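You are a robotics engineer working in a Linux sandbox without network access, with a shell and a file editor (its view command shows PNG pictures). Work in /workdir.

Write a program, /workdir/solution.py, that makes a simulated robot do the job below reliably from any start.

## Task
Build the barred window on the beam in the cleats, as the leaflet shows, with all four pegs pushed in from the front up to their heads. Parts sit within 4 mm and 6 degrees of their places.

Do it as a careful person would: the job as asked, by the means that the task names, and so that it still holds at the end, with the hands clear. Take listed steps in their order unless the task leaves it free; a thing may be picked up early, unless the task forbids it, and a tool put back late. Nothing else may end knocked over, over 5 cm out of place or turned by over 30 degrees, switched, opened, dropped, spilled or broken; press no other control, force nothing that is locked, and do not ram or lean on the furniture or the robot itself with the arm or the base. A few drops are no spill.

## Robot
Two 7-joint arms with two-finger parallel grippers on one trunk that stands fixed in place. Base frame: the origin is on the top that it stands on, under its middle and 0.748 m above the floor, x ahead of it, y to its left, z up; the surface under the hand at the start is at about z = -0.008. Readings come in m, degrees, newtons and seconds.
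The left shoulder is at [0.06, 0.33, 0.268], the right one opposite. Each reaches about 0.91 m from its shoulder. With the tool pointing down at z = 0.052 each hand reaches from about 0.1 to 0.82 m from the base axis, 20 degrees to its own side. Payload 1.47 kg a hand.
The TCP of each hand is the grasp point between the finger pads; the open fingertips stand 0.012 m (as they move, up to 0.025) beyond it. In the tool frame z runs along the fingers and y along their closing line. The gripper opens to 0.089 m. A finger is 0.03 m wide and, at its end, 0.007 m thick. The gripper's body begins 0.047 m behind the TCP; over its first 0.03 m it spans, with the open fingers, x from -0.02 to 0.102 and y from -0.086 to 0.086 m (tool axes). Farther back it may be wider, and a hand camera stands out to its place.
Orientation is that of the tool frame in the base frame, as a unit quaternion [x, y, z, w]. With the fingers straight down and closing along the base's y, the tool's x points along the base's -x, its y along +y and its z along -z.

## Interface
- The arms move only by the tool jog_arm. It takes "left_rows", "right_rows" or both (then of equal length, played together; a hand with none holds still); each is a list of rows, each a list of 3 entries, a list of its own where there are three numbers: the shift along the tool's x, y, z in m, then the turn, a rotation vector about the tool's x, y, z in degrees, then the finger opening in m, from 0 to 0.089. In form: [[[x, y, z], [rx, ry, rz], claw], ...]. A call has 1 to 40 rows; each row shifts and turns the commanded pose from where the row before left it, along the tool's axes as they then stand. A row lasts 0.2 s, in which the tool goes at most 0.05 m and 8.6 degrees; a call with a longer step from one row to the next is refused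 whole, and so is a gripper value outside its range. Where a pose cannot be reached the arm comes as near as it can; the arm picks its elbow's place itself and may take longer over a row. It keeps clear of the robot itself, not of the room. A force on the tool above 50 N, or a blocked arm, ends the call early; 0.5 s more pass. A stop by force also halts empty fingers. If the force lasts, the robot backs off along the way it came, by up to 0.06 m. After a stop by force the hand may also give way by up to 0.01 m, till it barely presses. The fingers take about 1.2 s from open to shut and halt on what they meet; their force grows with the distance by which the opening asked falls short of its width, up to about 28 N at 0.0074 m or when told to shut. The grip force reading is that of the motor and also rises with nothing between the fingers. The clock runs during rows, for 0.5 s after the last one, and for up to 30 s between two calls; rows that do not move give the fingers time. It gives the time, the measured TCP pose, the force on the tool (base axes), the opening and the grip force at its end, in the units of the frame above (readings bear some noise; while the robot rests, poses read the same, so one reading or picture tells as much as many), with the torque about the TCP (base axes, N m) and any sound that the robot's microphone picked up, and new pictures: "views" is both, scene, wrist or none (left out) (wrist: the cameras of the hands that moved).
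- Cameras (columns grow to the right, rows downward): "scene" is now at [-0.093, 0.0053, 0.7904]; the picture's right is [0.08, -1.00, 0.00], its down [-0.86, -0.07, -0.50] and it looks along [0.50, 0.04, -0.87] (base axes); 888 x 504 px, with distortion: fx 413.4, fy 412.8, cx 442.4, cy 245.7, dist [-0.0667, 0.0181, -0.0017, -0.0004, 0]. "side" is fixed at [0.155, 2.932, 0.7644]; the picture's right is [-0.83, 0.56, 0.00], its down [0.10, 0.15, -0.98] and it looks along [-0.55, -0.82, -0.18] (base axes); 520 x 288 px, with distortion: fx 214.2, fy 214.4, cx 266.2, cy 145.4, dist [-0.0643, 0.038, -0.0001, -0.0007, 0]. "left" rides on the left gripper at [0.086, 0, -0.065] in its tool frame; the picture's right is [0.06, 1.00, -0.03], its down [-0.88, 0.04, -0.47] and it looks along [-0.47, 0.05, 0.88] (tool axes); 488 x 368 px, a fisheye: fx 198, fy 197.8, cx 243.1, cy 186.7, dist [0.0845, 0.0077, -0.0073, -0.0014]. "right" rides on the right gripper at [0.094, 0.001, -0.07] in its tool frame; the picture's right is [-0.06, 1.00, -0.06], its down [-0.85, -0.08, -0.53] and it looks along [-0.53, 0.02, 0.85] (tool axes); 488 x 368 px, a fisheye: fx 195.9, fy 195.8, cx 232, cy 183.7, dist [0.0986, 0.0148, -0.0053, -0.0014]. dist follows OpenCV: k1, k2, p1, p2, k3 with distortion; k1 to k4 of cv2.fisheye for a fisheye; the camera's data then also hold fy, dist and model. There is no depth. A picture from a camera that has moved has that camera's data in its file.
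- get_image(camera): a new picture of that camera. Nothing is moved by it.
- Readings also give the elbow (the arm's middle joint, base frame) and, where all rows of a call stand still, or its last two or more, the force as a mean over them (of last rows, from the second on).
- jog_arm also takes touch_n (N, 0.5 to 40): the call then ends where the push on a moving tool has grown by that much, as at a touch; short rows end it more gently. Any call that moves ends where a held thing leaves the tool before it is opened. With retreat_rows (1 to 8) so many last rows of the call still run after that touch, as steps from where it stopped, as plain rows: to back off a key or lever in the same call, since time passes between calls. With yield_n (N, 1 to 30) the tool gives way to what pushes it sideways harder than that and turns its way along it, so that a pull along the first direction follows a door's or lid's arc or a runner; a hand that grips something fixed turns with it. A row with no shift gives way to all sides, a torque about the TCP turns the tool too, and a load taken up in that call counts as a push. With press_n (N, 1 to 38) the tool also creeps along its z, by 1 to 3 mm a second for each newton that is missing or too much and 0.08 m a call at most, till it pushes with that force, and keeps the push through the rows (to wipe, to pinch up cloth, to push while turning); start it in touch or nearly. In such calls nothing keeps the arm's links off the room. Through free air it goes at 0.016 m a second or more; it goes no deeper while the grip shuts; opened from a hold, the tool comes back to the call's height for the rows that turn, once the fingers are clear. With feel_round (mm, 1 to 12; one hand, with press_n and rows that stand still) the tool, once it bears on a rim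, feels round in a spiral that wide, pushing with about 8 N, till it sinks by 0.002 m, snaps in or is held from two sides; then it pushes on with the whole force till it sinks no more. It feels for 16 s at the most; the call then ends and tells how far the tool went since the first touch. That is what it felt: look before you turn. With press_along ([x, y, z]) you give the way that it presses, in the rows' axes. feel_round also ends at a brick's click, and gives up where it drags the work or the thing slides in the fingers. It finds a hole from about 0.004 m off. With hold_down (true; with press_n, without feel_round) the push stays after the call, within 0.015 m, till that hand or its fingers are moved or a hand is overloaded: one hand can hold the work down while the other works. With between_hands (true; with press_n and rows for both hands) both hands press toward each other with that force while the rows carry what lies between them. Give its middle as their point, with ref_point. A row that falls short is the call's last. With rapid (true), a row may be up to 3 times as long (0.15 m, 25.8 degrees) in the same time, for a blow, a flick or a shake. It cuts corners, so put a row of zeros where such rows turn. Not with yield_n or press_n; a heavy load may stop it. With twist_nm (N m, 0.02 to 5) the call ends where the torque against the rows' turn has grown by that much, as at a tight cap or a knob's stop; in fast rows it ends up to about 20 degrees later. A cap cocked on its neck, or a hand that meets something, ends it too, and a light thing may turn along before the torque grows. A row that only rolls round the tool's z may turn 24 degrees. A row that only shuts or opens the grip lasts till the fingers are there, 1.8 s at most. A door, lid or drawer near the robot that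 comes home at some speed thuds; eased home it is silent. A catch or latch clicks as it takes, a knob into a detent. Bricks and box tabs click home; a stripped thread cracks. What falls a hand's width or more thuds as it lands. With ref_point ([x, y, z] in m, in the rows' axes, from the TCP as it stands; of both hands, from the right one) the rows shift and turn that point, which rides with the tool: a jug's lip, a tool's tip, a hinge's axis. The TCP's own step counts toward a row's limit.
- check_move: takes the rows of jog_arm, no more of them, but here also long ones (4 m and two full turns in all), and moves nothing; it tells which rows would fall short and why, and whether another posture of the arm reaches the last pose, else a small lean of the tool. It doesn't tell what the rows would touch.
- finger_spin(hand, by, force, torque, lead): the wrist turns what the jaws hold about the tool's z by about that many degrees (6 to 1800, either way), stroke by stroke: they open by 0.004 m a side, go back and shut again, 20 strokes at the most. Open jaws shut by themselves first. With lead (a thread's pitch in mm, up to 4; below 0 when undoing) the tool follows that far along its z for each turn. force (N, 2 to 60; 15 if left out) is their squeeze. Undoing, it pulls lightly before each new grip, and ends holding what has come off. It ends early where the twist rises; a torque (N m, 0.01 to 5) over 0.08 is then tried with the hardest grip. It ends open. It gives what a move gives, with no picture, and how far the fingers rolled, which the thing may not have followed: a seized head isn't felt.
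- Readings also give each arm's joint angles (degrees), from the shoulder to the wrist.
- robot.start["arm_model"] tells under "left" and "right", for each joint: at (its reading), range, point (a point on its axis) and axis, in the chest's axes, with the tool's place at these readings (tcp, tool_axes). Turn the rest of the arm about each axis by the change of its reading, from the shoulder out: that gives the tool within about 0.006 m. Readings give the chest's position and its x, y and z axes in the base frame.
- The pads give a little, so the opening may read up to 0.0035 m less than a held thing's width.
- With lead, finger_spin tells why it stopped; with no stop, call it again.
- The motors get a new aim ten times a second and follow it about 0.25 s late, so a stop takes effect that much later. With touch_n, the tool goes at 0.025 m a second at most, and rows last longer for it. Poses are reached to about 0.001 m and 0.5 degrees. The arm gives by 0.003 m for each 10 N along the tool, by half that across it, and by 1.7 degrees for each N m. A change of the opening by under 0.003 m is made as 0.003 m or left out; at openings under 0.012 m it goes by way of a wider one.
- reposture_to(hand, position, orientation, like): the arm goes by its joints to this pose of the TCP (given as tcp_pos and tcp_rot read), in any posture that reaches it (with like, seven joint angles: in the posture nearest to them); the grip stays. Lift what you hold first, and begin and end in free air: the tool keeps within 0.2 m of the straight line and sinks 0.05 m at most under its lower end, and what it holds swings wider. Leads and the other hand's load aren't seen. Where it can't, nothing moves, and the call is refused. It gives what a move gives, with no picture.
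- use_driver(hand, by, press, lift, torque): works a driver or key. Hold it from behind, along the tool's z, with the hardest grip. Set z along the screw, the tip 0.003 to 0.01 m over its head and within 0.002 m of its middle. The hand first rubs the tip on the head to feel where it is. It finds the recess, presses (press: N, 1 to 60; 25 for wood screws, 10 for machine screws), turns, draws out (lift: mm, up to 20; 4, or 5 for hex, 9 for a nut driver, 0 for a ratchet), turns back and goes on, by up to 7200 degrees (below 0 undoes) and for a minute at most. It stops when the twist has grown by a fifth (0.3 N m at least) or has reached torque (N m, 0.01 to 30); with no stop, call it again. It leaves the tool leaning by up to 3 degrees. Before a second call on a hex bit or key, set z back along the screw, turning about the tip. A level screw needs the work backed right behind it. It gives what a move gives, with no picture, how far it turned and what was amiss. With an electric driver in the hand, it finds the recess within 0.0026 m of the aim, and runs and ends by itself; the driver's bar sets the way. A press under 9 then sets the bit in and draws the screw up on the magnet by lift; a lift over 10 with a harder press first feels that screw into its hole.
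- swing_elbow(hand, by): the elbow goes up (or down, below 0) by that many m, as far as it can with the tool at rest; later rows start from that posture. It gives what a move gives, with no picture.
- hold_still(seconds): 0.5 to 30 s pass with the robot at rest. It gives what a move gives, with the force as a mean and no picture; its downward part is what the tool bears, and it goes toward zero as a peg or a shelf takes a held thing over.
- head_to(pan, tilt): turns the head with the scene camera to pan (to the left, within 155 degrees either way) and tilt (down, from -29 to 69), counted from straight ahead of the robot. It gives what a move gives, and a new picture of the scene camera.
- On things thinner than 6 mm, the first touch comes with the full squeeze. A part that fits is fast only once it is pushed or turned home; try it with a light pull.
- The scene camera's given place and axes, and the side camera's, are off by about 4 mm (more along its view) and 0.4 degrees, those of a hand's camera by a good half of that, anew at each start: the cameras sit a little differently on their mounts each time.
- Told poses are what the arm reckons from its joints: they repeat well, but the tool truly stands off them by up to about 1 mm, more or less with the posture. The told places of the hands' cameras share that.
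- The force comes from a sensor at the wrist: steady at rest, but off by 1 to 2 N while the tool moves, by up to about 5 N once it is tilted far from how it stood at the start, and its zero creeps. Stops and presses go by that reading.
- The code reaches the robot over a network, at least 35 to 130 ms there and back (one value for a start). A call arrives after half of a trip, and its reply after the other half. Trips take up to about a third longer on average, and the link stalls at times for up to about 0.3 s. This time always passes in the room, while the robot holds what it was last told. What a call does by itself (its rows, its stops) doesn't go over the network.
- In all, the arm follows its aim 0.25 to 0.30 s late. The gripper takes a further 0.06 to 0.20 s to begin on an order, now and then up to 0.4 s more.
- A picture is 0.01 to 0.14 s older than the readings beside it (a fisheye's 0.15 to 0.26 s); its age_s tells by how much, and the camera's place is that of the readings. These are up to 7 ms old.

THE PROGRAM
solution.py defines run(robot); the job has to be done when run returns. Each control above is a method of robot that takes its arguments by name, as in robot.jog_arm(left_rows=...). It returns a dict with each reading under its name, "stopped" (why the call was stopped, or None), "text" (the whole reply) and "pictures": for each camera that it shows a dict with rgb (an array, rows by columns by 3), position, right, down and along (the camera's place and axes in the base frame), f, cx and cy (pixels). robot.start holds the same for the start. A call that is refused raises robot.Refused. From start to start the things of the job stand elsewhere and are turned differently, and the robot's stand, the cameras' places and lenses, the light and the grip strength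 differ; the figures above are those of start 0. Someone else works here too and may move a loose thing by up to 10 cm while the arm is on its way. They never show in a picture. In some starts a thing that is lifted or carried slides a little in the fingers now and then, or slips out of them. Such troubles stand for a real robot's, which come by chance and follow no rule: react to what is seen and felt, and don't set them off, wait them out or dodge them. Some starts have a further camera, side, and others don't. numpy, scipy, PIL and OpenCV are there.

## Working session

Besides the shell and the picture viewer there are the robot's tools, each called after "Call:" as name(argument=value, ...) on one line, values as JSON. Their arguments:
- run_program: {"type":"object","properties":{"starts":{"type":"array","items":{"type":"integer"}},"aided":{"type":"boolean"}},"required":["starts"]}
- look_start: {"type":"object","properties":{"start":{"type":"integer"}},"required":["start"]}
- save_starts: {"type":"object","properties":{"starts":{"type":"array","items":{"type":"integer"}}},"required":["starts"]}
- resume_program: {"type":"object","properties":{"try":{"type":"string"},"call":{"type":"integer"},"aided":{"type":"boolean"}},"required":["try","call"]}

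Start 0 reads:
time_s: 0.0
left_tcp_pos: [0.3847, 0.0774, 0.3306]
left_tcp_rot: [0.0, 1.0, 0.001, 0.002]
left_wrist_force: [0.0, -0.1, -0.1]
left_wrist_torque: [0.02, -0.01, 0.0]
left_opening: 0.0889
left_gripper_force: 0.0
left_joint angles: [44.8, -13.3, -6.0, 114.1, -1.6, 79.1, -140.7]
left_elbow: [0.052, 0.346, 0.565]
right_tcp_pos: [0.4142, -0.2062, 0.2763]
right_tcp_rot: [0.0, 1.0, 0.002, 0.001]
right_wrist_force: [0.1, 0.0, 0.0]
right_wrist_torque: [0.0, 0.02, 0.0]
right_opening: 0.0889
right_gripper_force: 0.1
right_joint angles: [86.9, -38.3, -53.1, 127.1, -30.1, 79.6, -133.5]
right_elbow: [0.0929, -0.4889, 0.5181]
chest position: [-0.0003, 0.0001, 0.2678]
chest axes: [[1.0, -0.0003, 0.0], [0.0003, 1.0, 0.0], [0.0, 0.0, 1.0]]
head pan, tilt: [4.5, 60.0]
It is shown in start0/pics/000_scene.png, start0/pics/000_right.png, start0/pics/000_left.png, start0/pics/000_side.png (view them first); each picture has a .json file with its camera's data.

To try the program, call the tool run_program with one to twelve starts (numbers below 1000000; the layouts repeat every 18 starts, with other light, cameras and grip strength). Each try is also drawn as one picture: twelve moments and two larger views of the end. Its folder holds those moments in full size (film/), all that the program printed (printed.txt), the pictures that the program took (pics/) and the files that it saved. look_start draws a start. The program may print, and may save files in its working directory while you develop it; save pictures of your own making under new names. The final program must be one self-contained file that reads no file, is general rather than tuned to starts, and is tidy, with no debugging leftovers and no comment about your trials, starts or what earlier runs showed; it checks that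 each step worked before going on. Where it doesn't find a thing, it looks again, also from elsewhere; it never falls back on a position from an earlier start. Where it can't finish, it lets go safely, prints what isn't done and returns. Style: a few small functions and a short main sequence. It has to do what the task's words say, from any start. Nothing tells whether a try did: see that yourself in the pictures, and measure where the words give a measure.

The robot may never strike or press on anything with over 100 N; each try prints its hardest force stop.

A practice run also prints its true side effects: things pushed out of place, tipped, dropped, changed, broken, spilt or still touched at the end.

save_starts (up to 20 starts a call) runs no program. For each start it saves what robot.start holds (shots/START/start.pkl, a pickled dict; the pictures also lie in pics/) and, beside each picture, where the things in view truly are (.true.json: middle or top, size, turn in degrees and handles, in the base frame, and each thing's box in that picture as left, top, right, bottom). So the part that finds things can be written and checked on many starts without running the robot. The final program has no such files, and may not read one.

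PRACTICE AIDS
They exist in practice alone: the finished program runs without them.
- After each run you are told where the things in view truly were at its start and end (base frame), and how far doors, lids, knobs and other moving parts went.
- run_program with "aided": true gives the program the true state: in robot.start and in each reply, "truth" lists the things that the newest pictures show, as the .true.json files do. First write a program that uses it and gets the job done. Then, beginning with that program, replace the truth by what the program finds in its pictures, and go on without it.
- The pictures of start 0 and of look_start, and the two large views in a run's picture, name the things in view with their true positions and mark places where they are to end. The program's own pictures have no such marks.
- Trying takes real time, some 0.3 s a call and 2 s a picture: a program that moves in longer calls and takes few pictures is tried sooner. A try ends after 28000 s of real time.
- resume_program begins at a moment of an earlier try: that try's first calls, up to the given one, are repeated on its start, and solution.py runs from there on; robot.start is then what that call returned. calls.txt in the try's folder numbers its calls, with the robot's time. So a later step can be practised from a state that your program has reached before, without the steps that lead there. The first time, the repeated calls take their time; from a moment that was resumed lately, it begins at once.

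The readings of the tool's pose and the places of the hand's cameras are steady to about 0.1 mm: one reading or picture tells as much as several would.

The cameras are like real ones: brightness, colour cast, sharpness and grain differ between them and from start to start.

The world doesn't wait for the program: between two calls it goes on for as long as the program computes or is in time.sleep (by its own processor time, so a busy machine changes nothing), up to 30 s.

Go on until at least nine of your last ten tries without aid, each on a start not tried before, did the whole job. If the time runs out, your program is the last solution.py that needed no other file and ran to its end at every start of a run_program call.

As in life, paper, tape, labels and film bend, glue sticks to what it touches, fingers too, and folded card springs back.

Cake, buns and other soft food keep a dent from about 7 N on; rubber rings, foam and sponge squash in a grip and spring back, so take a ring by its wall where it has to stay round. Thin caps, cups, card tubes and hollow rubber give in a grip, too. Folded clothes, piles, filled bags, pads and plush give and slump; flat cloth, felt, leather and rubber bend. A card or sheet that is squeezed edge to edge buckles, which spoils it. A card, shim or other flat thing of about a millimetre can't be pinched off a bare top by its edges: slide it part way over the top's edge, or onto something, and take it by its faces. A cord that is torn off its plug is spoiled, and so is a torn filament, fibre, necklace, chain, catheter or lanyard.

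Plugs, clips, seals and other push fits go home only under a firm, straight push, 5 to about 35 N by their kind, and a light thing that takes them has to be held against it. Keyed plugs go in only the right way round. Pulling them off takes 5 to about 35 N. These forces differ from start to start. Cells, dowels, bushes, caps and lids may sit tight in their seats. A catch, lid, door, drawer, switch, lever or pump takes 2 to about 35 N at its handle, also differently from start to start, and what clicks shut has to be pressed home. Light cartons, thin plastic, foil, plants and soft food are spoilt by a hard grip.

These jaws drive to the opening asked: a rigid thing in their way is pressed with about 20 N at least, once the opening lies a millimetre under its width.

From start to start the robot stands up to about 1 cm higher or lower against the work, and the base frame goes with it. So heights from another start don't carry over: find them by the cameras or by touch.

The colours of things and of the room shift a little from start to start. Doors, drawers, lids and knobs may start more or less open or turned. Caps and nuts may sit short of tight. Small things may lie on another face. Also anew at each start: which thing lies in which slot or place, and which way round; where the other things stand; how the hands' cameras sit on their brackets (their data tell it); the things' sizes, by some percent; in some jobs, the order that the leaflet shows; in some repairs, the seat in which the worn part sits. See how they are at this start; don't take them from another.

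```bash
cd /workdir; ls -laR . | head -50; cat start0/pics/*.json; nproc; free -g; python3 -c "import cv2, scipy, numpy; print(cv2.__version__, scipy.__version__, numpy.__version__)"
```

```text
.:
total 16
drwxr-xr-x  4 agent agent 4096 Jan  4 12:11 .
drwxr-xr-x 22 root  root  4096 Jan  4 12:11 ..
drwxr-xr-x  2 agent agent 4096 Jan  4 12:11 pics
drwxr-xr-x  3 agent agent 4096 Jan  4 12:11 start0

./pics:
total 8
drwxr-xr-x 2 agent agent 4096 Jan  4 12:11 .
drwxr-xr-x 4 agent agent 4096 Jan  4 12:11 ..

./start0:
total 12
drwxr-xr-x 3 agent agent 4096 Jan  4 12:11 .
drwxr-xr-x 4 agent agent 4096 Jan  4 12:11 ..
drwxr-xr-x 2 agent agent 4096 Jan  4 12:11 pics

./start0/pics:
total 1488
drwxr-xr-x 2 agent agent   4096 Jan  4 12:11 .
drwxr-xr-x 3 agent agent   4096 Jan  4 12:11 ..
-rw-r--r-- 1 agent agent    272 Jan  1  1970 000_left.json
-rw-r--r-- 1 agent agent 315427 Jan  1  1970 000_left.png
-rw-r--r-- 1 agent agent    273 Jan  1  1970 000_right.json
-rw-r--r-- 1 agent agent 277511 Jan  1  1970 000_right.png
-rw-r--r-- 1 agent agent    277 Jan  1  1970 000_scene.json
-rw-r--r-- 1 agent agent 684309 Jan  1  1970 000_scene.png
-rw-r--r-- 1 agent agent    274 Jan  1  1970 000_side.json
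-rw-r--r-- 1 agent agent 212793 Jan  1  1970 000_side.png
{"position": [0.2995, 0.078, 0.3958], "right": [-0.0642, 0.9975, 0.0269], "down": [0.8805, 0.0439, 0.472], "along": [0.4697, 0.054, -0.8812], "f": 198.0, "cx": 243.1, "cy": 186.7, "fy": 197.8, "dist": [0.0845, 0.0077, -0.0073, -0.0014], "model": "fisheye", "age_s": 0.248}{"position": [0.3204, -0.206, 0.3457], "right": [0.055, 0.9967, 0.0592], "down": [0.8445, -0.0781, 0.5299], "along": [0.5328, 0.0208, -0.846], "f": 195.9, "cx": 232.0, "cy": 183.7, "fy": 195.8, "dist": [0.0986, 0.0148, -0.0053, -0.0014], "model": "fisheye", "age_s": 0.182}{"position": [-0.093, 0.0053, 0.7904], "right": [0.0781, -0.9969, 0.0], "down": [-0.8638, -0.0676, -0.4993], "along": [0.4978, 0.039, -0.8664], "f": 413.4, "cx": 442.4, "cy": 245.7, "fy": 412.8, "dist": [-0.0667, 0.0181, -0.0017, -0.0004, 0], "model": "radial", "age_s": 0.049}{"position": [0.155, 2.932, 0.7644], "right": [-0.8308, 0.5566, 0.0], "down": [0.1024, 0.1529, -0.9829], "along": [-0.5471, -0.8166, -0.184], "f": 214.2, "cx": 266.2, "cy": 145.4, "fy": 214.4, "dist": [-0.0643, 0.038, -0.0001, -0.0007, 0], "model": "radial", "age_s": 0.052}2
               total        used        free      shared  buff/cache   available
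Mem:               3           0           3           0           0           3
Swap:              0           0           0
4.12.0 1.16.1 2.3.5
```

View /workdir/start0/pics/000_scene.png

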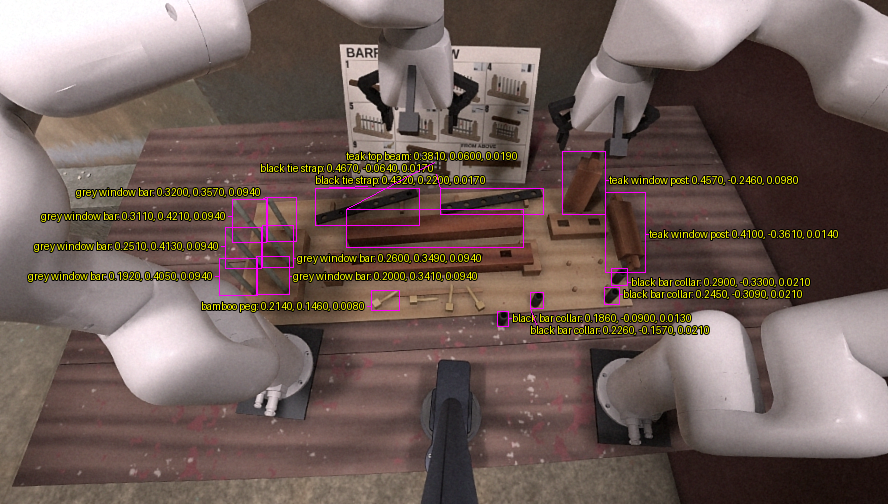

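View /workdir/start0/pics/000_right.png

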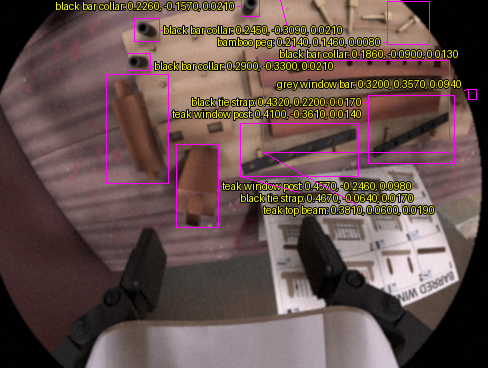

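View /workdir/start0/pics/000_left.png

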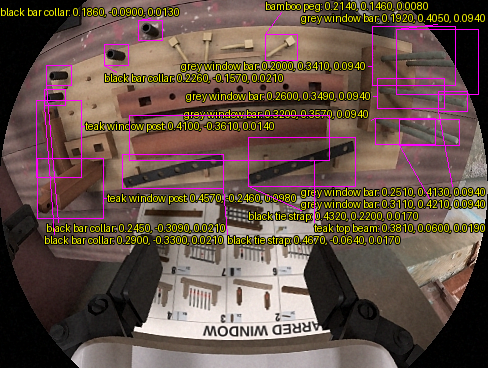

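View /workdir/start0/pics/000_side.png

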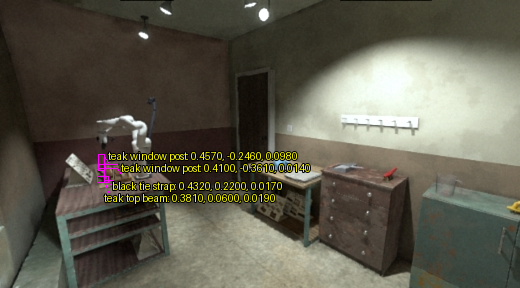

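Call:
save_starts(starts=[0,1,2,3,4,5,6,7,8,9,10,11,12,13,14,15,16,17])

```text
shots/0: start.pkl, pics/000_scene.true.json, pics/000_right.true.json, pics/000_left.true.json, pics/000_side.true.json
shots/1: start.pkl, pics/000_scene.true.json, pics/000_right.true.json, pics/000_left.true.json, pics/000_side.true.json
shots/2: start.pkl, pics/000_scene.true.json, pics/000_right.true.json, pics/000_left.true.json, pics/000_side.true.json
shots/3: start.pkl, pics/000_scene.true.json, pics/000_right.true.json, pics/000_left.true.json, pics/000_side.true.json
shots/4: start.pkl, pics/000_scene.true.json, pics/000_right.true.json, pics/000_left.true.json, pics/000_side.true.json
shots/5: start.pkl, pics/000_scene.true.json, pics/000_right.true.json, pics/000_left.true.json, pics/000_side.true.json
shots/6: start.pkl, pics/000_scene.true.json, pics/000_right.true.json, pics/000_left.true.json, pics/000_side.true.json
shots/7: start.pkl, pics/000_scene.true.json, pics/000_right.true.json, pics/000_left.true.json, pics/000_side.true.json
shots/8: start.pkl, pics/000_scene.true.json, pics/000_right.true.json, pics/000_left.true.json, pics/000_side.true.json
shots/9: start.pkl, pics/000_scene.true.json, pics/000_right.true.json, pics/000_left.true.json, pics/000_side.true.json
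shots/10: start.pkl, pics/000_scene.true.json, pics/000_right.true.json, pics/000_left.true.json, pics/000_side.true.json
shots/11: start.pkl, pics/000_scene.true.json, pics/000_right.true.json, pics/000_left.true.json, pics/000_side.true.json
shots/12: start.pkl, pics/000_scene.true.json, pics/000_right.true.json, pics/000_left.true.json, pics/000_side.true.json
shots/13: start.pkl, pics/000_scene.true.json, pics/000_right.true.json, pics/000_left.true.json, pics/000_side.true.json
shots/14: start.pkl, pics/000_scene.true.json, pics/000_right.true.json, pics/000_left.true.json, pics/000_side.true.json
shots/15: start.pkl, pics/000_scene.true.json, pics/000_right.true.json, pics/000_left.true.json, pics/000_side.true.json
shots/16: start.pkl, pics/000_scene.true.json, pics/000_right.true.json, pics/000_left.true.json, pics/000_side.true.json
shots/17: start.pkl, pics/000_scene.true.json, pics/000_right.true.json, pics/000_left.true.json, pics/000_side.true.json
```

```bash
cd /workdir; ls -R shots/0; cat shots/0/pics/000_scene.true.json; echo; python3 -c "
import pickle
d=pickle.load(open('shots/0/start.pkl','rb'))
for k,v in d.items():
    if k=='pictures':
        for c,p in v.items(): print(c,{a:(b if a!='rgb' else b.shape) for a,b in p.items()})
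    else: print(k,':',v)
"
```

```text
shots/0:
pics
start.pkl

shots/0/pics:
000_left.json
000_left.png
000_left.true.json
000_right.json
000_right.png
000_right.true.json
000_scene.json
000_scene.png
000_scene.true.json
000_side.json
000_side.png
000_side.true.json
{"time_s": 0.0, "things": [{"name": "teak window post", "centre": [0.41, -0.361, 0.014], "size": [0.033, 0.046, 0.195], "yaw": 97.0, "tilt": 89, "foot_top_z": [-0.008, 0.035], "box": [605, 192, 645, 272]}, {"name": "teak window post", "centre": [0.457, -0.246, 0.098], "size": [0.033, 0.046, 0.195], "yaw": -16.0, "tilt": 0, "foot_top_z": [0.001, 0.196], "box": [562, 151, 605, 214]}, {"name": "grey window bar", "centre": [0.192, 0.405, 0.094], "size": [0.011, 0.011, 0.178], "yaw": 6.0, "tilt": 0, "foot_top_z": [0.004, 0.183], "box": [219, 258, 257, 295]}, {"name": "grey window bar", "centre": [0.251, 0.413, 0.094], "size": [0.011, 0.011, 0.178], "yaw": -21.0, "tilt": 0, "foot_top_z": [0.004, 0.183], "box": [225, 227, 261, 268]}, {"name": "grey window bar", "centre": [0.311, 0.421, 0.094], "size": [0.011, 0.011, 0.178], "yaw": -139.0, "tilt": 0, "foot_top_z": [0.004, 0.183], "box": [232, 199, 266, 242]}, {"name": "grey window bar", "centre": [0.2, 0.341, 0.094], "size": [0.011, 0.011, 0.178], "yaw": 45.0, "tilt": 0, "foot_top_z": [0.004, 0.183], "box": [256, 256, 289, 294]}, {"name": "grey window bar", "centre": [0.26, 0.349, 0.094], "size": [0.011, 0.011, 0.178], "yaw": 179.0, "tilt": 0, "foot_top_z": [0.004, 0.183], "box": [262, 225, 293, 267]}, {"name": "grey window bar", "centre": [0.32, 0.357, 0.094], "size": [0.011, 0.011, 0.178], "yaw": 177.0, "tilt": 0, "foot_top_z": [0.004, 0.183], "box": [267, 197, 296, 241]}, {"name": "black bar collar", "centre": [0.186, -0.09, 0.013], "size": [0.019, 0.019, 0.041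], "yaw": 59.0, "tilt": 0, "foot_top_z": [-0.008, 0.033], "box": [497, 311, 508, 326]}, {"name": "black bar collar", "centre": [0.226, -0.157, 0.021], "size": [0.019, 0.019, 0.041], "yaw": -131.0, "tilt": 0, "foot_top_z": [0.001, 0.042], "box": [530, 292, 543, 308]}, {"name": "black tie strap", "centre": [0.432, 0.22, 0.017], "size": [0.238, 0.023, 0.006], "yaw": 113.0, "tilt": 0, "foot_top_z": [0.014, 0.019], "box": [315, 188, 419, 225]}, {"name": "black bar collar", "centre": [0.245, -0.309, 0.021], "size": [0.019, 0.019, 0.041], "yaw": -7.0, "tilt": 0, "foot_top_z": [0.001, 0.042], "box": [604, 287, 619, 304]}, {"name": "black bar collar", "centre": [0.29, -0.33, 0.021], "size": [0.019, 0.019, 0.041], "yaw": -52.0, "tilt": 0, "foot_top_z": [0.001, 0.042], "box": [611, 268, 627, 285]}, {"name": "black tie strap", "centre": [0.467, -0.064, 0.017], "size": [0.238, 0.023, 0.006], "yaw": -74.0, "tilt": 0, "foot_top_z": [0.014, 0.019], "box": [440, 188, 543, 214]}, {"name": "teak top beam", "centre": [0.381, 0.06, 0.019], "size": [0.381, 0.046, 0.037], "yaw": 99.0, "tilt": 0, "foot_top_z": [0.001, 0.038], "box": [346, 209, 523, 247]}, {"name": "bamboo peg", "centre": [0.214, 0.146, 0.008], "size": [0.015, 0.059, 0.015], "yaw": -140.0, "tilt": 0, "foot_top_z": [0.001, 0.016], "box": [371, 290, 399, 310]}]}
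stopped : None
text : time_s: 0.0
left_tcp_pos: [0.3847, 0.0774, 0.3306]
left_tcp_rot: [0.0, 1.0, 0.001, 0.002]
left_wrist_force: [0.0, -0.1, -0.1]
left_wrist_torque: [0.02, -0.01, 0.0]
left_opening: 0.0889
left_gripper_force: 0.0
left_joint angles: [44.8, -13.3, -6.0, 114.1, -1.6, 79.1, -140.7]
left_elbow: [0.052, 0.346, 0.565]
right_tcp_pos: [0.4142, -0.2062, 0.2763]
right_tcp_rot: [0.0, 1.0, 0.002, 0.001]
right_wrist_force: [0.1, 0.0, 0.0]
right_wrist_torque: [0.0, 0.02, 0.0]
right_opening: 0.0889
right_gripper_force: 0.1
right_joint angles: [86.9, -38.3, -53.1, 127.1, -30.1, 79.6, -133.5]
right_elbow: [0.0929, -0.4889, 0.5181]
chest position: [-0.0003, 0.0001, 0.2678]
chest axes: [[1.0, -0.0003, 0.0], [0.0003, 1.0, 0.0], [0.0, 0.0, 1.0]]
head pan, tilt: [4.5, 60.0]
time_s : 0.0
left_tcp_pos : [0.3847, 0.0774, 0.3306]
left_tcp_rot : [0.0, 1.0, 0.001, 0.002]
left_wrist_force : [0.0, -0.1, -0.1]
left_wrist_torque : [0.02, -0.01, 0.0]
left_opening : 0.0889
left_gripper_force : 0.0
left_joint angles : [44.8, -13.3, -6.0, 114.1, -1.6, 79.1, -140.7]
left_elbow : [0.052, 0.346, 0.565]
right_tcp_pos : [0.4142, -0.2062, 0.2763]
right_tcp_rot : [0.0, 1.0, 0.002, 0.001]
right_wrist_force : [0.1, 0.0, 0.0]
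right_wrist_torque : [0.0, 0.02, 0.0]
right_opening : 0.0889
right_gripper_force : 0.1
right_joint angles : [86.9, -38.3, -53.1, 127.1, -30.1, 79.6, -133.5]
right_elbow : [0.0929, -0.4889, 0.5181]
chest position : [-0.0003, 0.0001, 0.2678]
chest axes : [[1.0, -0.0003, 0.0], [0.0003, 1.0, 0.0], [0.0, 0.0, 1.0]]
head pan, tilt : [4.5, 60.0]
scene {'position': array([-0.093 ,  0.0053,  0.7904]), 'right': array([ 0.0781, -0.9969,  0.    ]), 'down': array([-0.8638, -0.0676, -0.4993]), 'along': array([ 0.4978,  0.039 , -0.8664]), 'f': 413.4, 'cx': 442.4, 'cy': 245.7, 'fy': 412.8, 'dist': array([-0.0667,  0.0181, -0.0017, -0.0004,  0.    ]), 'model': 'radial', 'age_s': 0.049, 'rgb': (504, 888, 3)}
right {'position': array([ 0.3204, -0.206 ,  0.3457]), 'right': array([0.055 , 0.9967, 0.0592]), 'down': array([ 0.8445, -0.0781,  0.5299]), 'along': array([ 0.5328,  0.0208, -0.846 ]), 'f': 195.9, 'cx': 232.0, 'cy': 183.7, 'fy': 195.8, 'dist': array([ 0.0986,  0.0148, -0.0053, -0.0014]), 'model': 'fisheye', 'age_s': 0.182, 'rgb': (368, 488, 3)}
left {'position': array([0.2995, 0.078 , 0.3958]), 'right': array([-0.0642,  0.9975,  0.0269]), 'down': array([0.8805, 0.0439, 0.472 ]), 'along': array([ 0.4697,  0.054 , -0.8812]), 'f': 198.0, 'cx': 243.1, 'cy': 186.7, 'fy': 197.8, 'dist': array([ 0.0845,  0.0077, -0.0073, -0.0014]), 'model': 'fisheye', 'age_s': 0.248, 'rgb': (368, 488, 3)}
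side {'position': array([0.155 , 2.932 , 0.7644]), 'right': array([-0.8308,  0.5566,  0.    ]), 'down': array([ 0.1024,  0.1529, -0.9829]), 'along': array([-0.5471, -0.8166, -0.184 ]), 'f': 214.2, 'cx': 266.2, 'cy': 145.4, 'fy': 214.4, 'dist': array([-0.0643,  0.038 , -0.0001, -0.0007,  0.    ]), 'model': 'radial', 'age_s': 0.052, 'rgb': (288, 520, 3)}
arm_model : {'left': {'at': [44.79, -13.34, -5.99, 114.07, -1.63, 79.14, -140.72], 'range': [[-175.0, 175.0], [-116.0, 118.0], [-175.0, 175.0], [-3.0, 181.0], [-175.0, 175.0], [-95.0, 178.0], [-175.0, 175.0]], 'point': [[0.06, 0.33, 0.0], [0.06, 0.33, 0.0], [0.012, 0.3776, 0.2851], [0.0519, 0.3457, 0.2972], [0.325, 0.1252, 0.3091], [0.325, 0.1252, 0.3091], [0.3842, 0.0774, 0.2122]], 'axis': [[0.0, 0.0, -1.0], [0.7045, 0.7097, 0.0], [0.1637, -0.1625, -0.973], [0.6287, 0.7773, -0.0241], [-0.7609, 0.6212, 0.1873], [0.633, 0.7742, 0.0039], [-0.0034, -0.0023, 1.0]], 'slides': [False, False, False, False, False, False, False], 'tcp': [0.3847, 0.0777, 0.0624], 'tool_axes': [[-1.0, -0.0001, -0.0034], [-0.0001, 1.0, 0.0023], [0.0034, 0.0023, -1.0]]}, 'right': {'at': [86.94, -38.3, -53.08, 127.14, -30.1, 79.59, -133.47], 'range': [[-175.0, 175.0], [-116.0, 118.0], [-175.0, 175.0], [-3.0, 181.0], [-175.0, 175.0], [-95.0, 178.0], [-175.0, 175.0]], 'point': [[0.06, -0.33, 0.0], [0.06, -0.33, 0.0], [0.0503, -0.5114, 0.23], [0.0935, -0.4889, 0.2495], [0.3617, -0.2622, 0.2548], [0.3617, -0.2622, 0.2548], [0.4141, -0.2066, 0.1581]], 'axis': [[0.0, 0.0, 1.0], [-0.9986, 0.0534, 0.0], [-0.0331, -0.6189, 0.7847], [-0.5663, 0.6586, 0.4955], [0.6764, 0.7149, -0.177], [-0.7261, 0.6876, 0.0023], [0.0009, 0.0043, -1.0]], 'slides': [False, False, False, False, False, False, False], 'tcp': [0.4142, -0.206, 0.0083], 'tool_axes': [[-1.0, -0.0006, -0.0009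], [-0.0006, 1.0, 0.0043], [0.0009, 0.0043, -1.0]]}}
```

```bash
cd /workdir; mkdir -p tmp; python3 -c "
import cv2, numpy as np
for g in range(3):
    ims=[]
    for s in range(g*6,g*6+6):
        im=cv2.imread(f'shots/{s}/pics/000_scene.png')[20:380,150:750]
        im=cv2.resize(im,None,fx=1.5,fy=1.5,interpolation=cv2.INTER_CUBIC)
        cv2.putText(im,str(s),(10,30),0,1,(0,255,255),2)
        ims.append(im)
    cv2.imwrite(f'tmp/g{g}.png',np.vstack([np.hstack(ims[i:i+2]) for i in (0,2,4)]))
"
python3 -c "
import json
for s in range(18):
    seen={}
    for c in ('scene','left','right','side'):
        try: d=json.load(open(f'/workdir/shots/{s}/pics/000_{c}.true.json'))
        except: continue
        for t in d['things']:
            seen[(t['name'],tuple(t['centre']))]=t
    print('---',s)
    for k in sorted(seen):
        t=seen[k]; print(t['name'],t['centre'],t['size'],t['yaw'],t['tilt'],t['foot_top_z'],[ (a,t[a]) for a in t if a not in ('name','centre','size','yaw','tilt','foot_top_z','box')])
" | head -150
```

```text
--- 0
bamboo peg [0.214, 0.146, 0.008] [0.015, 0.059, 0.015] -140.0 0 [0.001, 0.016] []
black bar collar [0.186, -0.09, 0.013] [0.019, 0.019, 0.041] 59.0 0 [-0.008, 0.033] []
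black bar collar [0.226, -0.157, 0.021] [0.019, 0.019, 0.041] -131.0 0 [0.001, 0.042] []
black bar collar [0.245, -0.309, 0.021] [0.019, 0.019, 0.041] -7.0 0 [0.001, 0.042] []
black bar collar [0.29, -0.33, 0.021] [0.019, 0.019, 0.041] -52.0 0 [0.001, 0.042] []
black tie strap [0.432, 0.22, 0.017] [0.238, 0.023, 0.006] 113.0 0 [0.014, 0.019] []
black tie strap [0.467, -0.064, 0.017] [0.238, 0.023, 0.006] -74.0 0 [0.014, 0.019] []
grey window bar [0.192, 0.405, 0.094] [0.011, 0.011, 0.178] 6.0 0 [0.004, 0.183] []
grey window bar [0.2, 0.341, 0.094] [0.011, 0.011, 0.178] 45.0 0 [0.004, 0.183] []
grey window bar [0.251, 0.413, 0.094] [0.011, 0.011, 0.178] -21.0 0 [0.004, 0.183] []
grey window bar [0.26, 0.349, 0.094] [0.011, 0.011, 0.178] 179.0 0 [0.004, 0.183] []
grey window bar [0.311, 0.421, 0.094] [0.011, 0.011, 0.178] -139.0 0 [0.004, 0.183] []
grey window bar [0.32, 0.357, 0.094] [0.011, 0.011, 0.178] 177.0 0 [0.004, 0.183] []
teak top beam [0.381, 0.06, 0.019] [0.381, 0.046, 0.037] 99.0 0 [0.001, 0.038] []
teak window post [0.41, -0.361, 0.014] [0.033, 0.046, 0.195] 97.0 89 [-0.008, 0.035] []
teak window post [0.457, -0.246, 0.098] [0.033, 0.046, 0.195] -16.0 0 [0.001, 0.196] []
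--- 1
bamboo peg [0.201, 0.255, 0.012] [0.015, 0.062, 0.015] -102.0 0 [0.004, 0.02] []
black bar collar [0.082, -0.033, 0.017] [0.019, 0.019, 0.042] 142.0 0 [-0.004, 0.038] []
black bar collar [0.179, -0.242, 0.025] [0.019, 0.019, 0.042] 72.0 0 [0.004, 0.047] []
black bar collar [0.198, -0.049, 0.025] [0.019, 0.019, 0.042] 160.0 0 [0.004, 0.047] []
black bar collar [0.265, -0.187, 0.025] [0.019, 0.019, 0.042] 132.0 0 [0.004, 0.047] []
black tie strap [0.435, 0.317, 0.021] [0.246, 0.024, 0.006] 87.0 0 [0.018, 0.023] []
black tie strap [0.441, 0.024, 0.021] [0.246, 0.024, 0.006] -90.0 0 [0.018, 0.023] []
grey window bar [0.209, 0.535, 0.1] [0.012, 0.012, 0.185] 138.0 0 [0.008, 0.193] []
grey window bar [0.21, 0.468, 0.1] [0.012, 0.012, 0.185] 156.0 0 [0.008, 0.193] []
grey window bar [0.271, 0.536, 0.1] [0.012, 0.012, 0.185] 149.0 0 [0.008, 0.193] []
grey window bar [0.272, 0.469, 0.1] [0.012, 0.012, 0.185] -47.0 0 [0.008, 0.193] []
grey window bar [0.334, 0.537, 0.1] [0.012, 0.012, 0.185] -171.0 0 [0.008, 0.193] []
grey window bar [0.335, 0.47, 0.1] [0.012, 0.012, 0.185] 96.0 0 [0.008, 0.193] []
teak top beam [0.375, 0.17, 0.023] [0.394, 0.048, 0.038] 86.0 0 [0.004, 0.043] []
teak window post [0.347, -0.284, 0.013] [0.035, 0.048, 0.202] -72.0 90 [-0.004, 0.03] []
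teak window post [0.471, -0.131, 0.022] [0.035, 0.048, 0.202] -158.0 90 [0.004, 0.039] []
--- 2
bamboo peg [0.272, -0.091, 0.009] [0.015, 0.059, 0.015] -88.0 0 [0.002, 0.017] []
black bar collar [0.236, -0.386, 0.014] [0.019, 0.019, 0.041] -61.0 0 [-0.007, 0.034] []
black bar collar [0.369, -0.394, 0.022] [0.019, 0.019, 0.041] -76.0 0 [0.002, 0.042] []
black bar collar [0.409, -0.548, 0.022] [0.019, 0.019, 0.041] -127.0 0 [0.002, 0.042] []
black bar collar [0.459, -0.511, 0.022] [0.019, 0.019, 0.041] 158.0 0 [0.002, 0.042] []
black tie strap [0.476, 0.012, 0.018] [0.237, 0.023, 0.006] -84.0 0 [0.015, 0.02] []
black tie strap [0.541, -0.259, 0.018] [0.237, 0.023, 0.006] 105.0 0 [0.015, 0.02] []
grey window bar [0.213, 0.168, 0.094] [0.011, 0.011, 0.178] 120.0 0 [0.005, 0.183] []
grey window bar [0.229, 0.105, 0.094] [0.011, 0.011, 0.178] -68.0 0 [0.005, 0.183] []
grey window bar [0.271, 0.183, 0.094] [0.011, 0.011, 0.178] -12.0 0 [0.005, 0.183] []
grey window bar [0.287, 0.12, 0.094] [0.011, 0.011, 0.178] -99.0 0 [0.005, 0.183] []
grey window bar [0.329, 0.198, 0.094] [0.011, 0.011, 0.178] -158.0 0 [0.005, 0.183] []
grey window bar [0.345, 0.135, 0.094] [0.011, 0.011, 0.178] 156.0 0 [0.005, 0.183] []
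teak top beam [0.442, -0.131, 0.02] [0.379, 0.046, 0.037] 103.0 0 [0.002, 0.039] []
teak window post [0.369, -0.624, 0.015] [0.033, 0.046, 0.194] 102.0 86 [-0.009, 0.039] []
teak window post [0.632, -0.382, 0.017] [0.033, 0.046, 0.194] -165.0 85 [-0.009, 0.043] []
--- 3
bamboo peg [0.22, 0.135, 0.015] [0.015, 0.061, 0.015] -172.0 5 [0.004, 0.025] []
black bar collar [0.198, -0.088, 0.021] [0.019, 0.019, 0.042] -15.0 0 [0.0, 0.042] []
black bar collar [0.292, -0.083, 0.03] [0.019, 0.019, 0.042] 152.0 0 [0.009, 0.051] []
black bar collar [0.297, -0.282, 0.03] [0.019, 0.019, 0.042] 165.0 0 [0.009, 0.051] []
black bar collar [0.319, -0.341, 0.03] [0.019, 0.019, 0.042] -179.0 0 [0.009, 0.051] []
black tie strap [0.451, 0.247, 0.025] [0.245, 0.024, 0.006] -80.0 0 [0.022, 0.028] []
black tie strap [0.505, -0.048, 0.025] [0.245, 0.024, 0.006] -79.0 0 [0.022, 0.028] []
grey window bar [0.189, 0.416, 0.104] [0.012, 0.012, 0.184] -82.0 0 [0.012, 0.196] []
grey window bar [0.202, 0.351, 0.104] [0.012, 0.012, 0.184] -72.0 0 [0.012, 0.196] []
grey window bar [0.25, 0.429, 0.104] [0.012, 0.012, 0.184] 103.0 0 [0.012, 0.196] []
grey window bar [0.263, 0.363, 0.104] [0.012, 0.012, 0.184] -174.0 0 [0.012, 0.196] []
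grey window bar [0.311, 0.441, 0.104] [0.012, 0.012, 0.184] 136.0 0 [0.012, 0.196] []
grey window bar [0.324, 0.375, 0.104] [0.012, 0.012, 0.184] 15.0 0 [0.012, 0.196] []
teak top beam [0.411, 0.089, 0.028] [0.393, 0.048, 0.038] 100.0 0 [0.009, 0.047] []
teak window post [0.487, -0.278, 0.059] [0.035, 0.048, 0.201] -80.0 90 [0.035, 0.083] []
teak window post [0.499, -0.454, 0.017] [0.035, 0.048, 0.201] 106.0 90 [0.0, 0.034] []
--- 4
bamboo peg [0.255, 0.212, 0.01] [0.015, 0.06, 0.015] -87.0 0 [0.002, 0.017] []
black bar collar [0.047, -0.208, 0.014] [0.019, 0.019, 0.041] 71.0 0 [-0.006, 0.035] []
black bar collar [0.169, -0.229, 0.023] [0.019, 0.019, 0.041] -145.0 0 [0.002, 0.043] []
black bar collar [0.2, 0.004, 0.023] [0.019, 0.019, 0.041] -71.0 0 [0.002, 0.043] []
black bar collar [0.236, -0.091, 0.023] [0.019, 0.019, 0.041] 63.0 0 [0.002, 0.043] []
black tie strap [0.446, -0.054, 0.018] [0.24, 0.023, 0.006] 88.0 0 [0.015, 0.021] []
black tie strap [0.487, 0.236, 0.018] [0.24, 0.023, 0.006] -94.0 0 [0.015, 0.021] []
grey window bar [0.294, 0.41, 0.096] [0.011, 0.011, 0.18] 47.0 0 [0.006, 0.186] []
grey window bar [0.304, 0.475, 0.096] [0.011, 0.011, 0.18] -36.0 0 [0.006, 0.186] []
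grey window bar [0.355, 0.402, 0.096] [0.011, 0.011, 0.18] 176.0 0 [0.006, 0.186] []
grey window bar [0.364, 0.467, 0.096] [0.011, 0.011, 0.18] 44.0 0 [0.006, 0.186] []
grey window bar [0.415, 0.393, 0.096] [0.011, 0.011, 0.18] 103.0 0 [0.006, 0.186] []
grey window bar [0.424, 0.458, 0.096] [0.011, 0.011, 0.18] 57.0 0 [0.006, 0.186] []
teak top beam [0.4, 0.109, 0.021] [0.384, 0.047, 0.037] 80.0 0 [0.002, 0.04] []
teak window post [0.369, -0.144, 0.1] [0.034, 0.047, 0.197] 141.0 0 [0.002, 0.199] []
teak window post [0.403, -0.265, 0.019] [0.034, 0.047, 0.197] 101.0 90 [0.002, 0.036] []
--- 5
bamboo peg [0.256, -0.109, 0.012] [0.015, 0.061, 0.015] -128.0 0 [0.005, 0.02] []
black bar collar [0.174, -0.553, 0.017] [0.019, 0.019, 0.042] -104.0 0 [-0.004, 0.038] []
black bar collar [0.243, -0.316, 0.005] [0.019, 0.019, 0.042] -75.0 90 [-0.008, 0.017] []
black bar collar [0.359, -0.564, 0.026] [0.019, 0.019, 0.042] -9.0 0 [0.005, 0.047] []
black bar collar [0.413, -0.472, 0.026] [0.019, 0.019, 0.042] -81.0 0 [0.005, 0.047] []
black tie strap [0.468, 0.028, 0.021] [0.244, 0.024, 0.006] 110.0 0 [0.018, 0.024] []
black tie strap [0.544, -0.258, 0.021] [0.244, 0.024, 0.006] 96.0 0 [0.018, 0.024] []
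grey window bar [0.201, 0.18, 0.1] [0.011, 0.011, 0.183] -86.0 0 [0.008, 0.192] []
grey window bar [0.217, 0.115, 0.1] [0.011, 0.011, 0.183] 6.0 0 [0.008, 0.192] []
grey window bar [0.261, 0.195, 0.1] [0.011, 0.011, 0.183] 142.0 0 [0.008, 0.192] []
grey window bar [0.277, 0.131, 0.1] [0.011, 0.011, 0.183] 177.0 0 [0.008, 0.192] []
grey window bar [0.321, 0.211, 0.1] [0.011, 0.011, 0.183] -160.0 0 [0.008, 0.192] []
grey window bar [0.337, 0.146, 0.1] [0.011, 0.011, 0.183] 178.0 0 [0.008, 0.192] []
teak top beam [0.439, -0.138, 0.024] [0.391, 0.048, 0.038] 105.0 0 [0.005, 0.043] []
teak window post [0.615, -0.597, 0.02] [0.034, 0.048, 0.2] 125.0 90 [-0.004, 0.044] []
teak window post [0.621, -0.362, 0.02] [0.034, 0.048, 0.2] -165.0 93 [-0.005, 0.045] []
--- 6
bamboo peg [0.312, 0.224, 0.007] [0.016, 0.062, 0.016] -121.0 0 [-0.001, 0.015] []
black bar collar [0.022, -0.164, 0.021] [0.019, 0.019, 0.043] 34.0 0 [-0.001, 0.042] []
black bar collar [0.066, -0.136, 0.021] [0.019, 0.019, 0.043] -89.0 0 [-0.001, 0.042] []
black bar collar [0.102, -0.039, 0.021] [0.019, 0.019, 0.043] 98.0 0 [-0.001, 0.042] []
black bar collar [0.148, 0.048, 0.021] [0.019, 0.019, 0.043] 160.0 0 [-0.001, 0.042] []
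black tie strap [0.377, -0.103, 0.016] [0.249, 0.024, 0.006] 58.0 0 [0.013, 0.019] []
black tie strap [0.54, 0.146, 0.016] [0.249, 0.024, 0.006] -108.0 0 [0.013, 0.019] []
grey window bar [0.437, 0.403, 0.097] [0.012, 0.012, 0.187] -46.0 0 [0.003, 0.19] []
grey window bar [0.474, 0.46, 0.097] [0.012, 0.012, 0.187] 109.0 0 [0.003, 0.19] []
grey window bar [0.49, 0.368, 0.097] [0.012, 0.012, 0.187] -70.0 0 [0.003, 0.19] []
grey window bar [0.527, 0.425, 0.097] [0.012, 0.012, 0.187] 98.0 0 [0.003, 0.19] []
grey window bar [0.543, 0.333, 0.097] [0.012, 0.012, 0.187] -26.0 0 [0.003, 0.19] []
grey window bar [0.58, 0.39, 0.097] [0.012, 0.012, 0.187] 114.0 0 [0.003, 0.19] []
teak top beam [0.398, 0.062, 0.019] [0.399, 0.049, 0.039] 57.0 0 [-0.001, 0.038] []
teak window post [0.168, -0.124, 0.102] [0.035, 0.049, 0.204] 113.0 0 [-0.001, 0.204] []
teak window post [0.24, -0.256, 0.017] [0.035, 0.049, 0.204] -105.0 90 [-0.001, 0.035] []
--- 7
bamboo peg [0.238, -0.071, 0.015] [0.016, 0.062, 0.016] -160.0 0 [0.007, 0.022] []
black bar collar [0.173, -0.543, 0.028] [0.019, 0.019, 0.043] -35.0 0 [0.007, 0.049] []
black bar collar [0.216, -0.357, 0.028] [0.019, 0.019, 0.043] -83.0 0 [0.007, 0.049] []
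black bar collar [0.222, -0.548, 0.028] [0.019, 0.019, 0.043] 19.0 0 [0.007, 0.049] []
black bar collar [0.227, -0.32, 0.028] [0.019, 0.019, 0.043] -89.0 0 [0.007, 0.049] []
black tie strap [0.441, -0.323, 0.023] [0.248, 0.024, 0.006] -95.0 0 [0.02, 0.026] []
black tie strap [0.472, -0.023, 0.023] [0.248, 0.024, 0.006] -85.0 0 [0.02, 0.026] []
grey window bar [0.27, 0.154, 0.104] [0.012, 0.012, 0.186] 104.0 0 [0.011, 0.197] []
grey window bar [0.277, 0.222, 0.104] [0.012, 0.012, 0.186] -73.0 0 [0.011, 0.197] []
grey window bar [0.332, 0.148, 0.104] [0.012, 0.012, 0.186] 176.0 0 [0.011, 0.197] []
grey window bar [0.339, 0.215, 0.104] [0.012, 0.012, 0.186] -30.0 0 [0.011, 0.197] []
grey window bar [0.395, 0.141, 0.104] [0.012, 0.012, 0.186] -151.0 0 [0.011, 0.197] []
grey window bar [0.402, 0.209, 0.104] [0.012, 0.012, 0.186] 23.0 0 [0.011, 0.197] []
teak top beam [0.396, -0.17, 0.026] [0.397, 0.048, 0.039] 87.0 0 [0.007, 0.046] []
teak window post [0.131, -0.591, 0.02] [0.035, 0.048, 0.203] 52.0 90 [-0.002, 0.042] []
teak window post [0.391, -0.614, 0.022] [0.035, 0.048, 0.203] 84.0 93 [-0.003, 0.047] []
--- 8
bamboo peg [0.254, 0.307, 0.016] [0.016, 0.063, 0.016] -72.0 0 [0.008, 0.024] []
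black bar collar [0.065, 0.099, 0.021] [0.02, 0.02, 0.043] 64.0 0 [-0.001, 0.043] []
black bar collar [0.21, -0.197, 0.03] [0.02, 0.02, 0.043] -80.0 0 [0.008, 0.051] []
black bar collar [0.227, -0.001, 0.03] [0.02, 0.02, 0.043] 89.0 0 [0.008, 0.051] []
black bar collar [0.244, -0.127, 0.03] [0.02, 0.02, 0.043] -129.0 0 [0.008, 0.051] []
black tie strap [0.495, 0.056, 0.025] [0.252, 0.025, 0.006] 95.0 0 [0.022, 0.028] []
black tie strap [0.503, 0.357, 0.025] [0.252, 0.025, 0.006] -82.0 0 [0.022, 0.028] []
grey window bar [0.277, 0.523, 0.107] [0.012, 0.012, 0.189] 69.0 0 [0.012, 0.201] []
grey window bar [0.279, 0.592, 0.107] [0.012, 0.012, 0.189] 37.0 0 [0.012, 0.201] []
grey window bar [0.341, 0.522, 0.107] [0.012, 0.012, 0.189] -157.0 0 [0.012, 0.201] []
grey window bar [0.343, 0.591, 0.107] [0.012, 0.012, 0.189] -171.0 0 [0.012, 0.201] []
grey window bar [0.405, 0.52, 0.107] [0.012, 0.012, 0.189] 67.0 0 [0.012, 0.201] []
grey window bar [0.407, 0.589, 0.107] [0.012, 0.012, 0.189] 10.0 0 [0.012, 0.201] []Traceback (most recent call last):
  File "<string>", line 12, in <module>
    t=seen[k]; print(t['name'],t['centre'],t['size'],t['yaw'],t['tilt'],t['foot_top_z'],[ (a,t[a]) for a in t if a not in ('name','centre','size','yaw','tilt','foot_top_z','box')])
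               ~~~~~^^^^^^^^^^^^^^^^^^^^^^^^^^^^^^^^^^^^^^^^^^^^^^^^^^^^^^^^^^^^^^^^^^^^^^^^^^^^^^^^^^^^^^^^^^^^^^^^^^^^^^^^^^^^^^^^^^^^^^^^^^^^^^^^^^^^^^^^^^^^^^^^^^^^^^^^^^^^^^^^
BrokenPipeError: [Errno 32] Broken pipe
```

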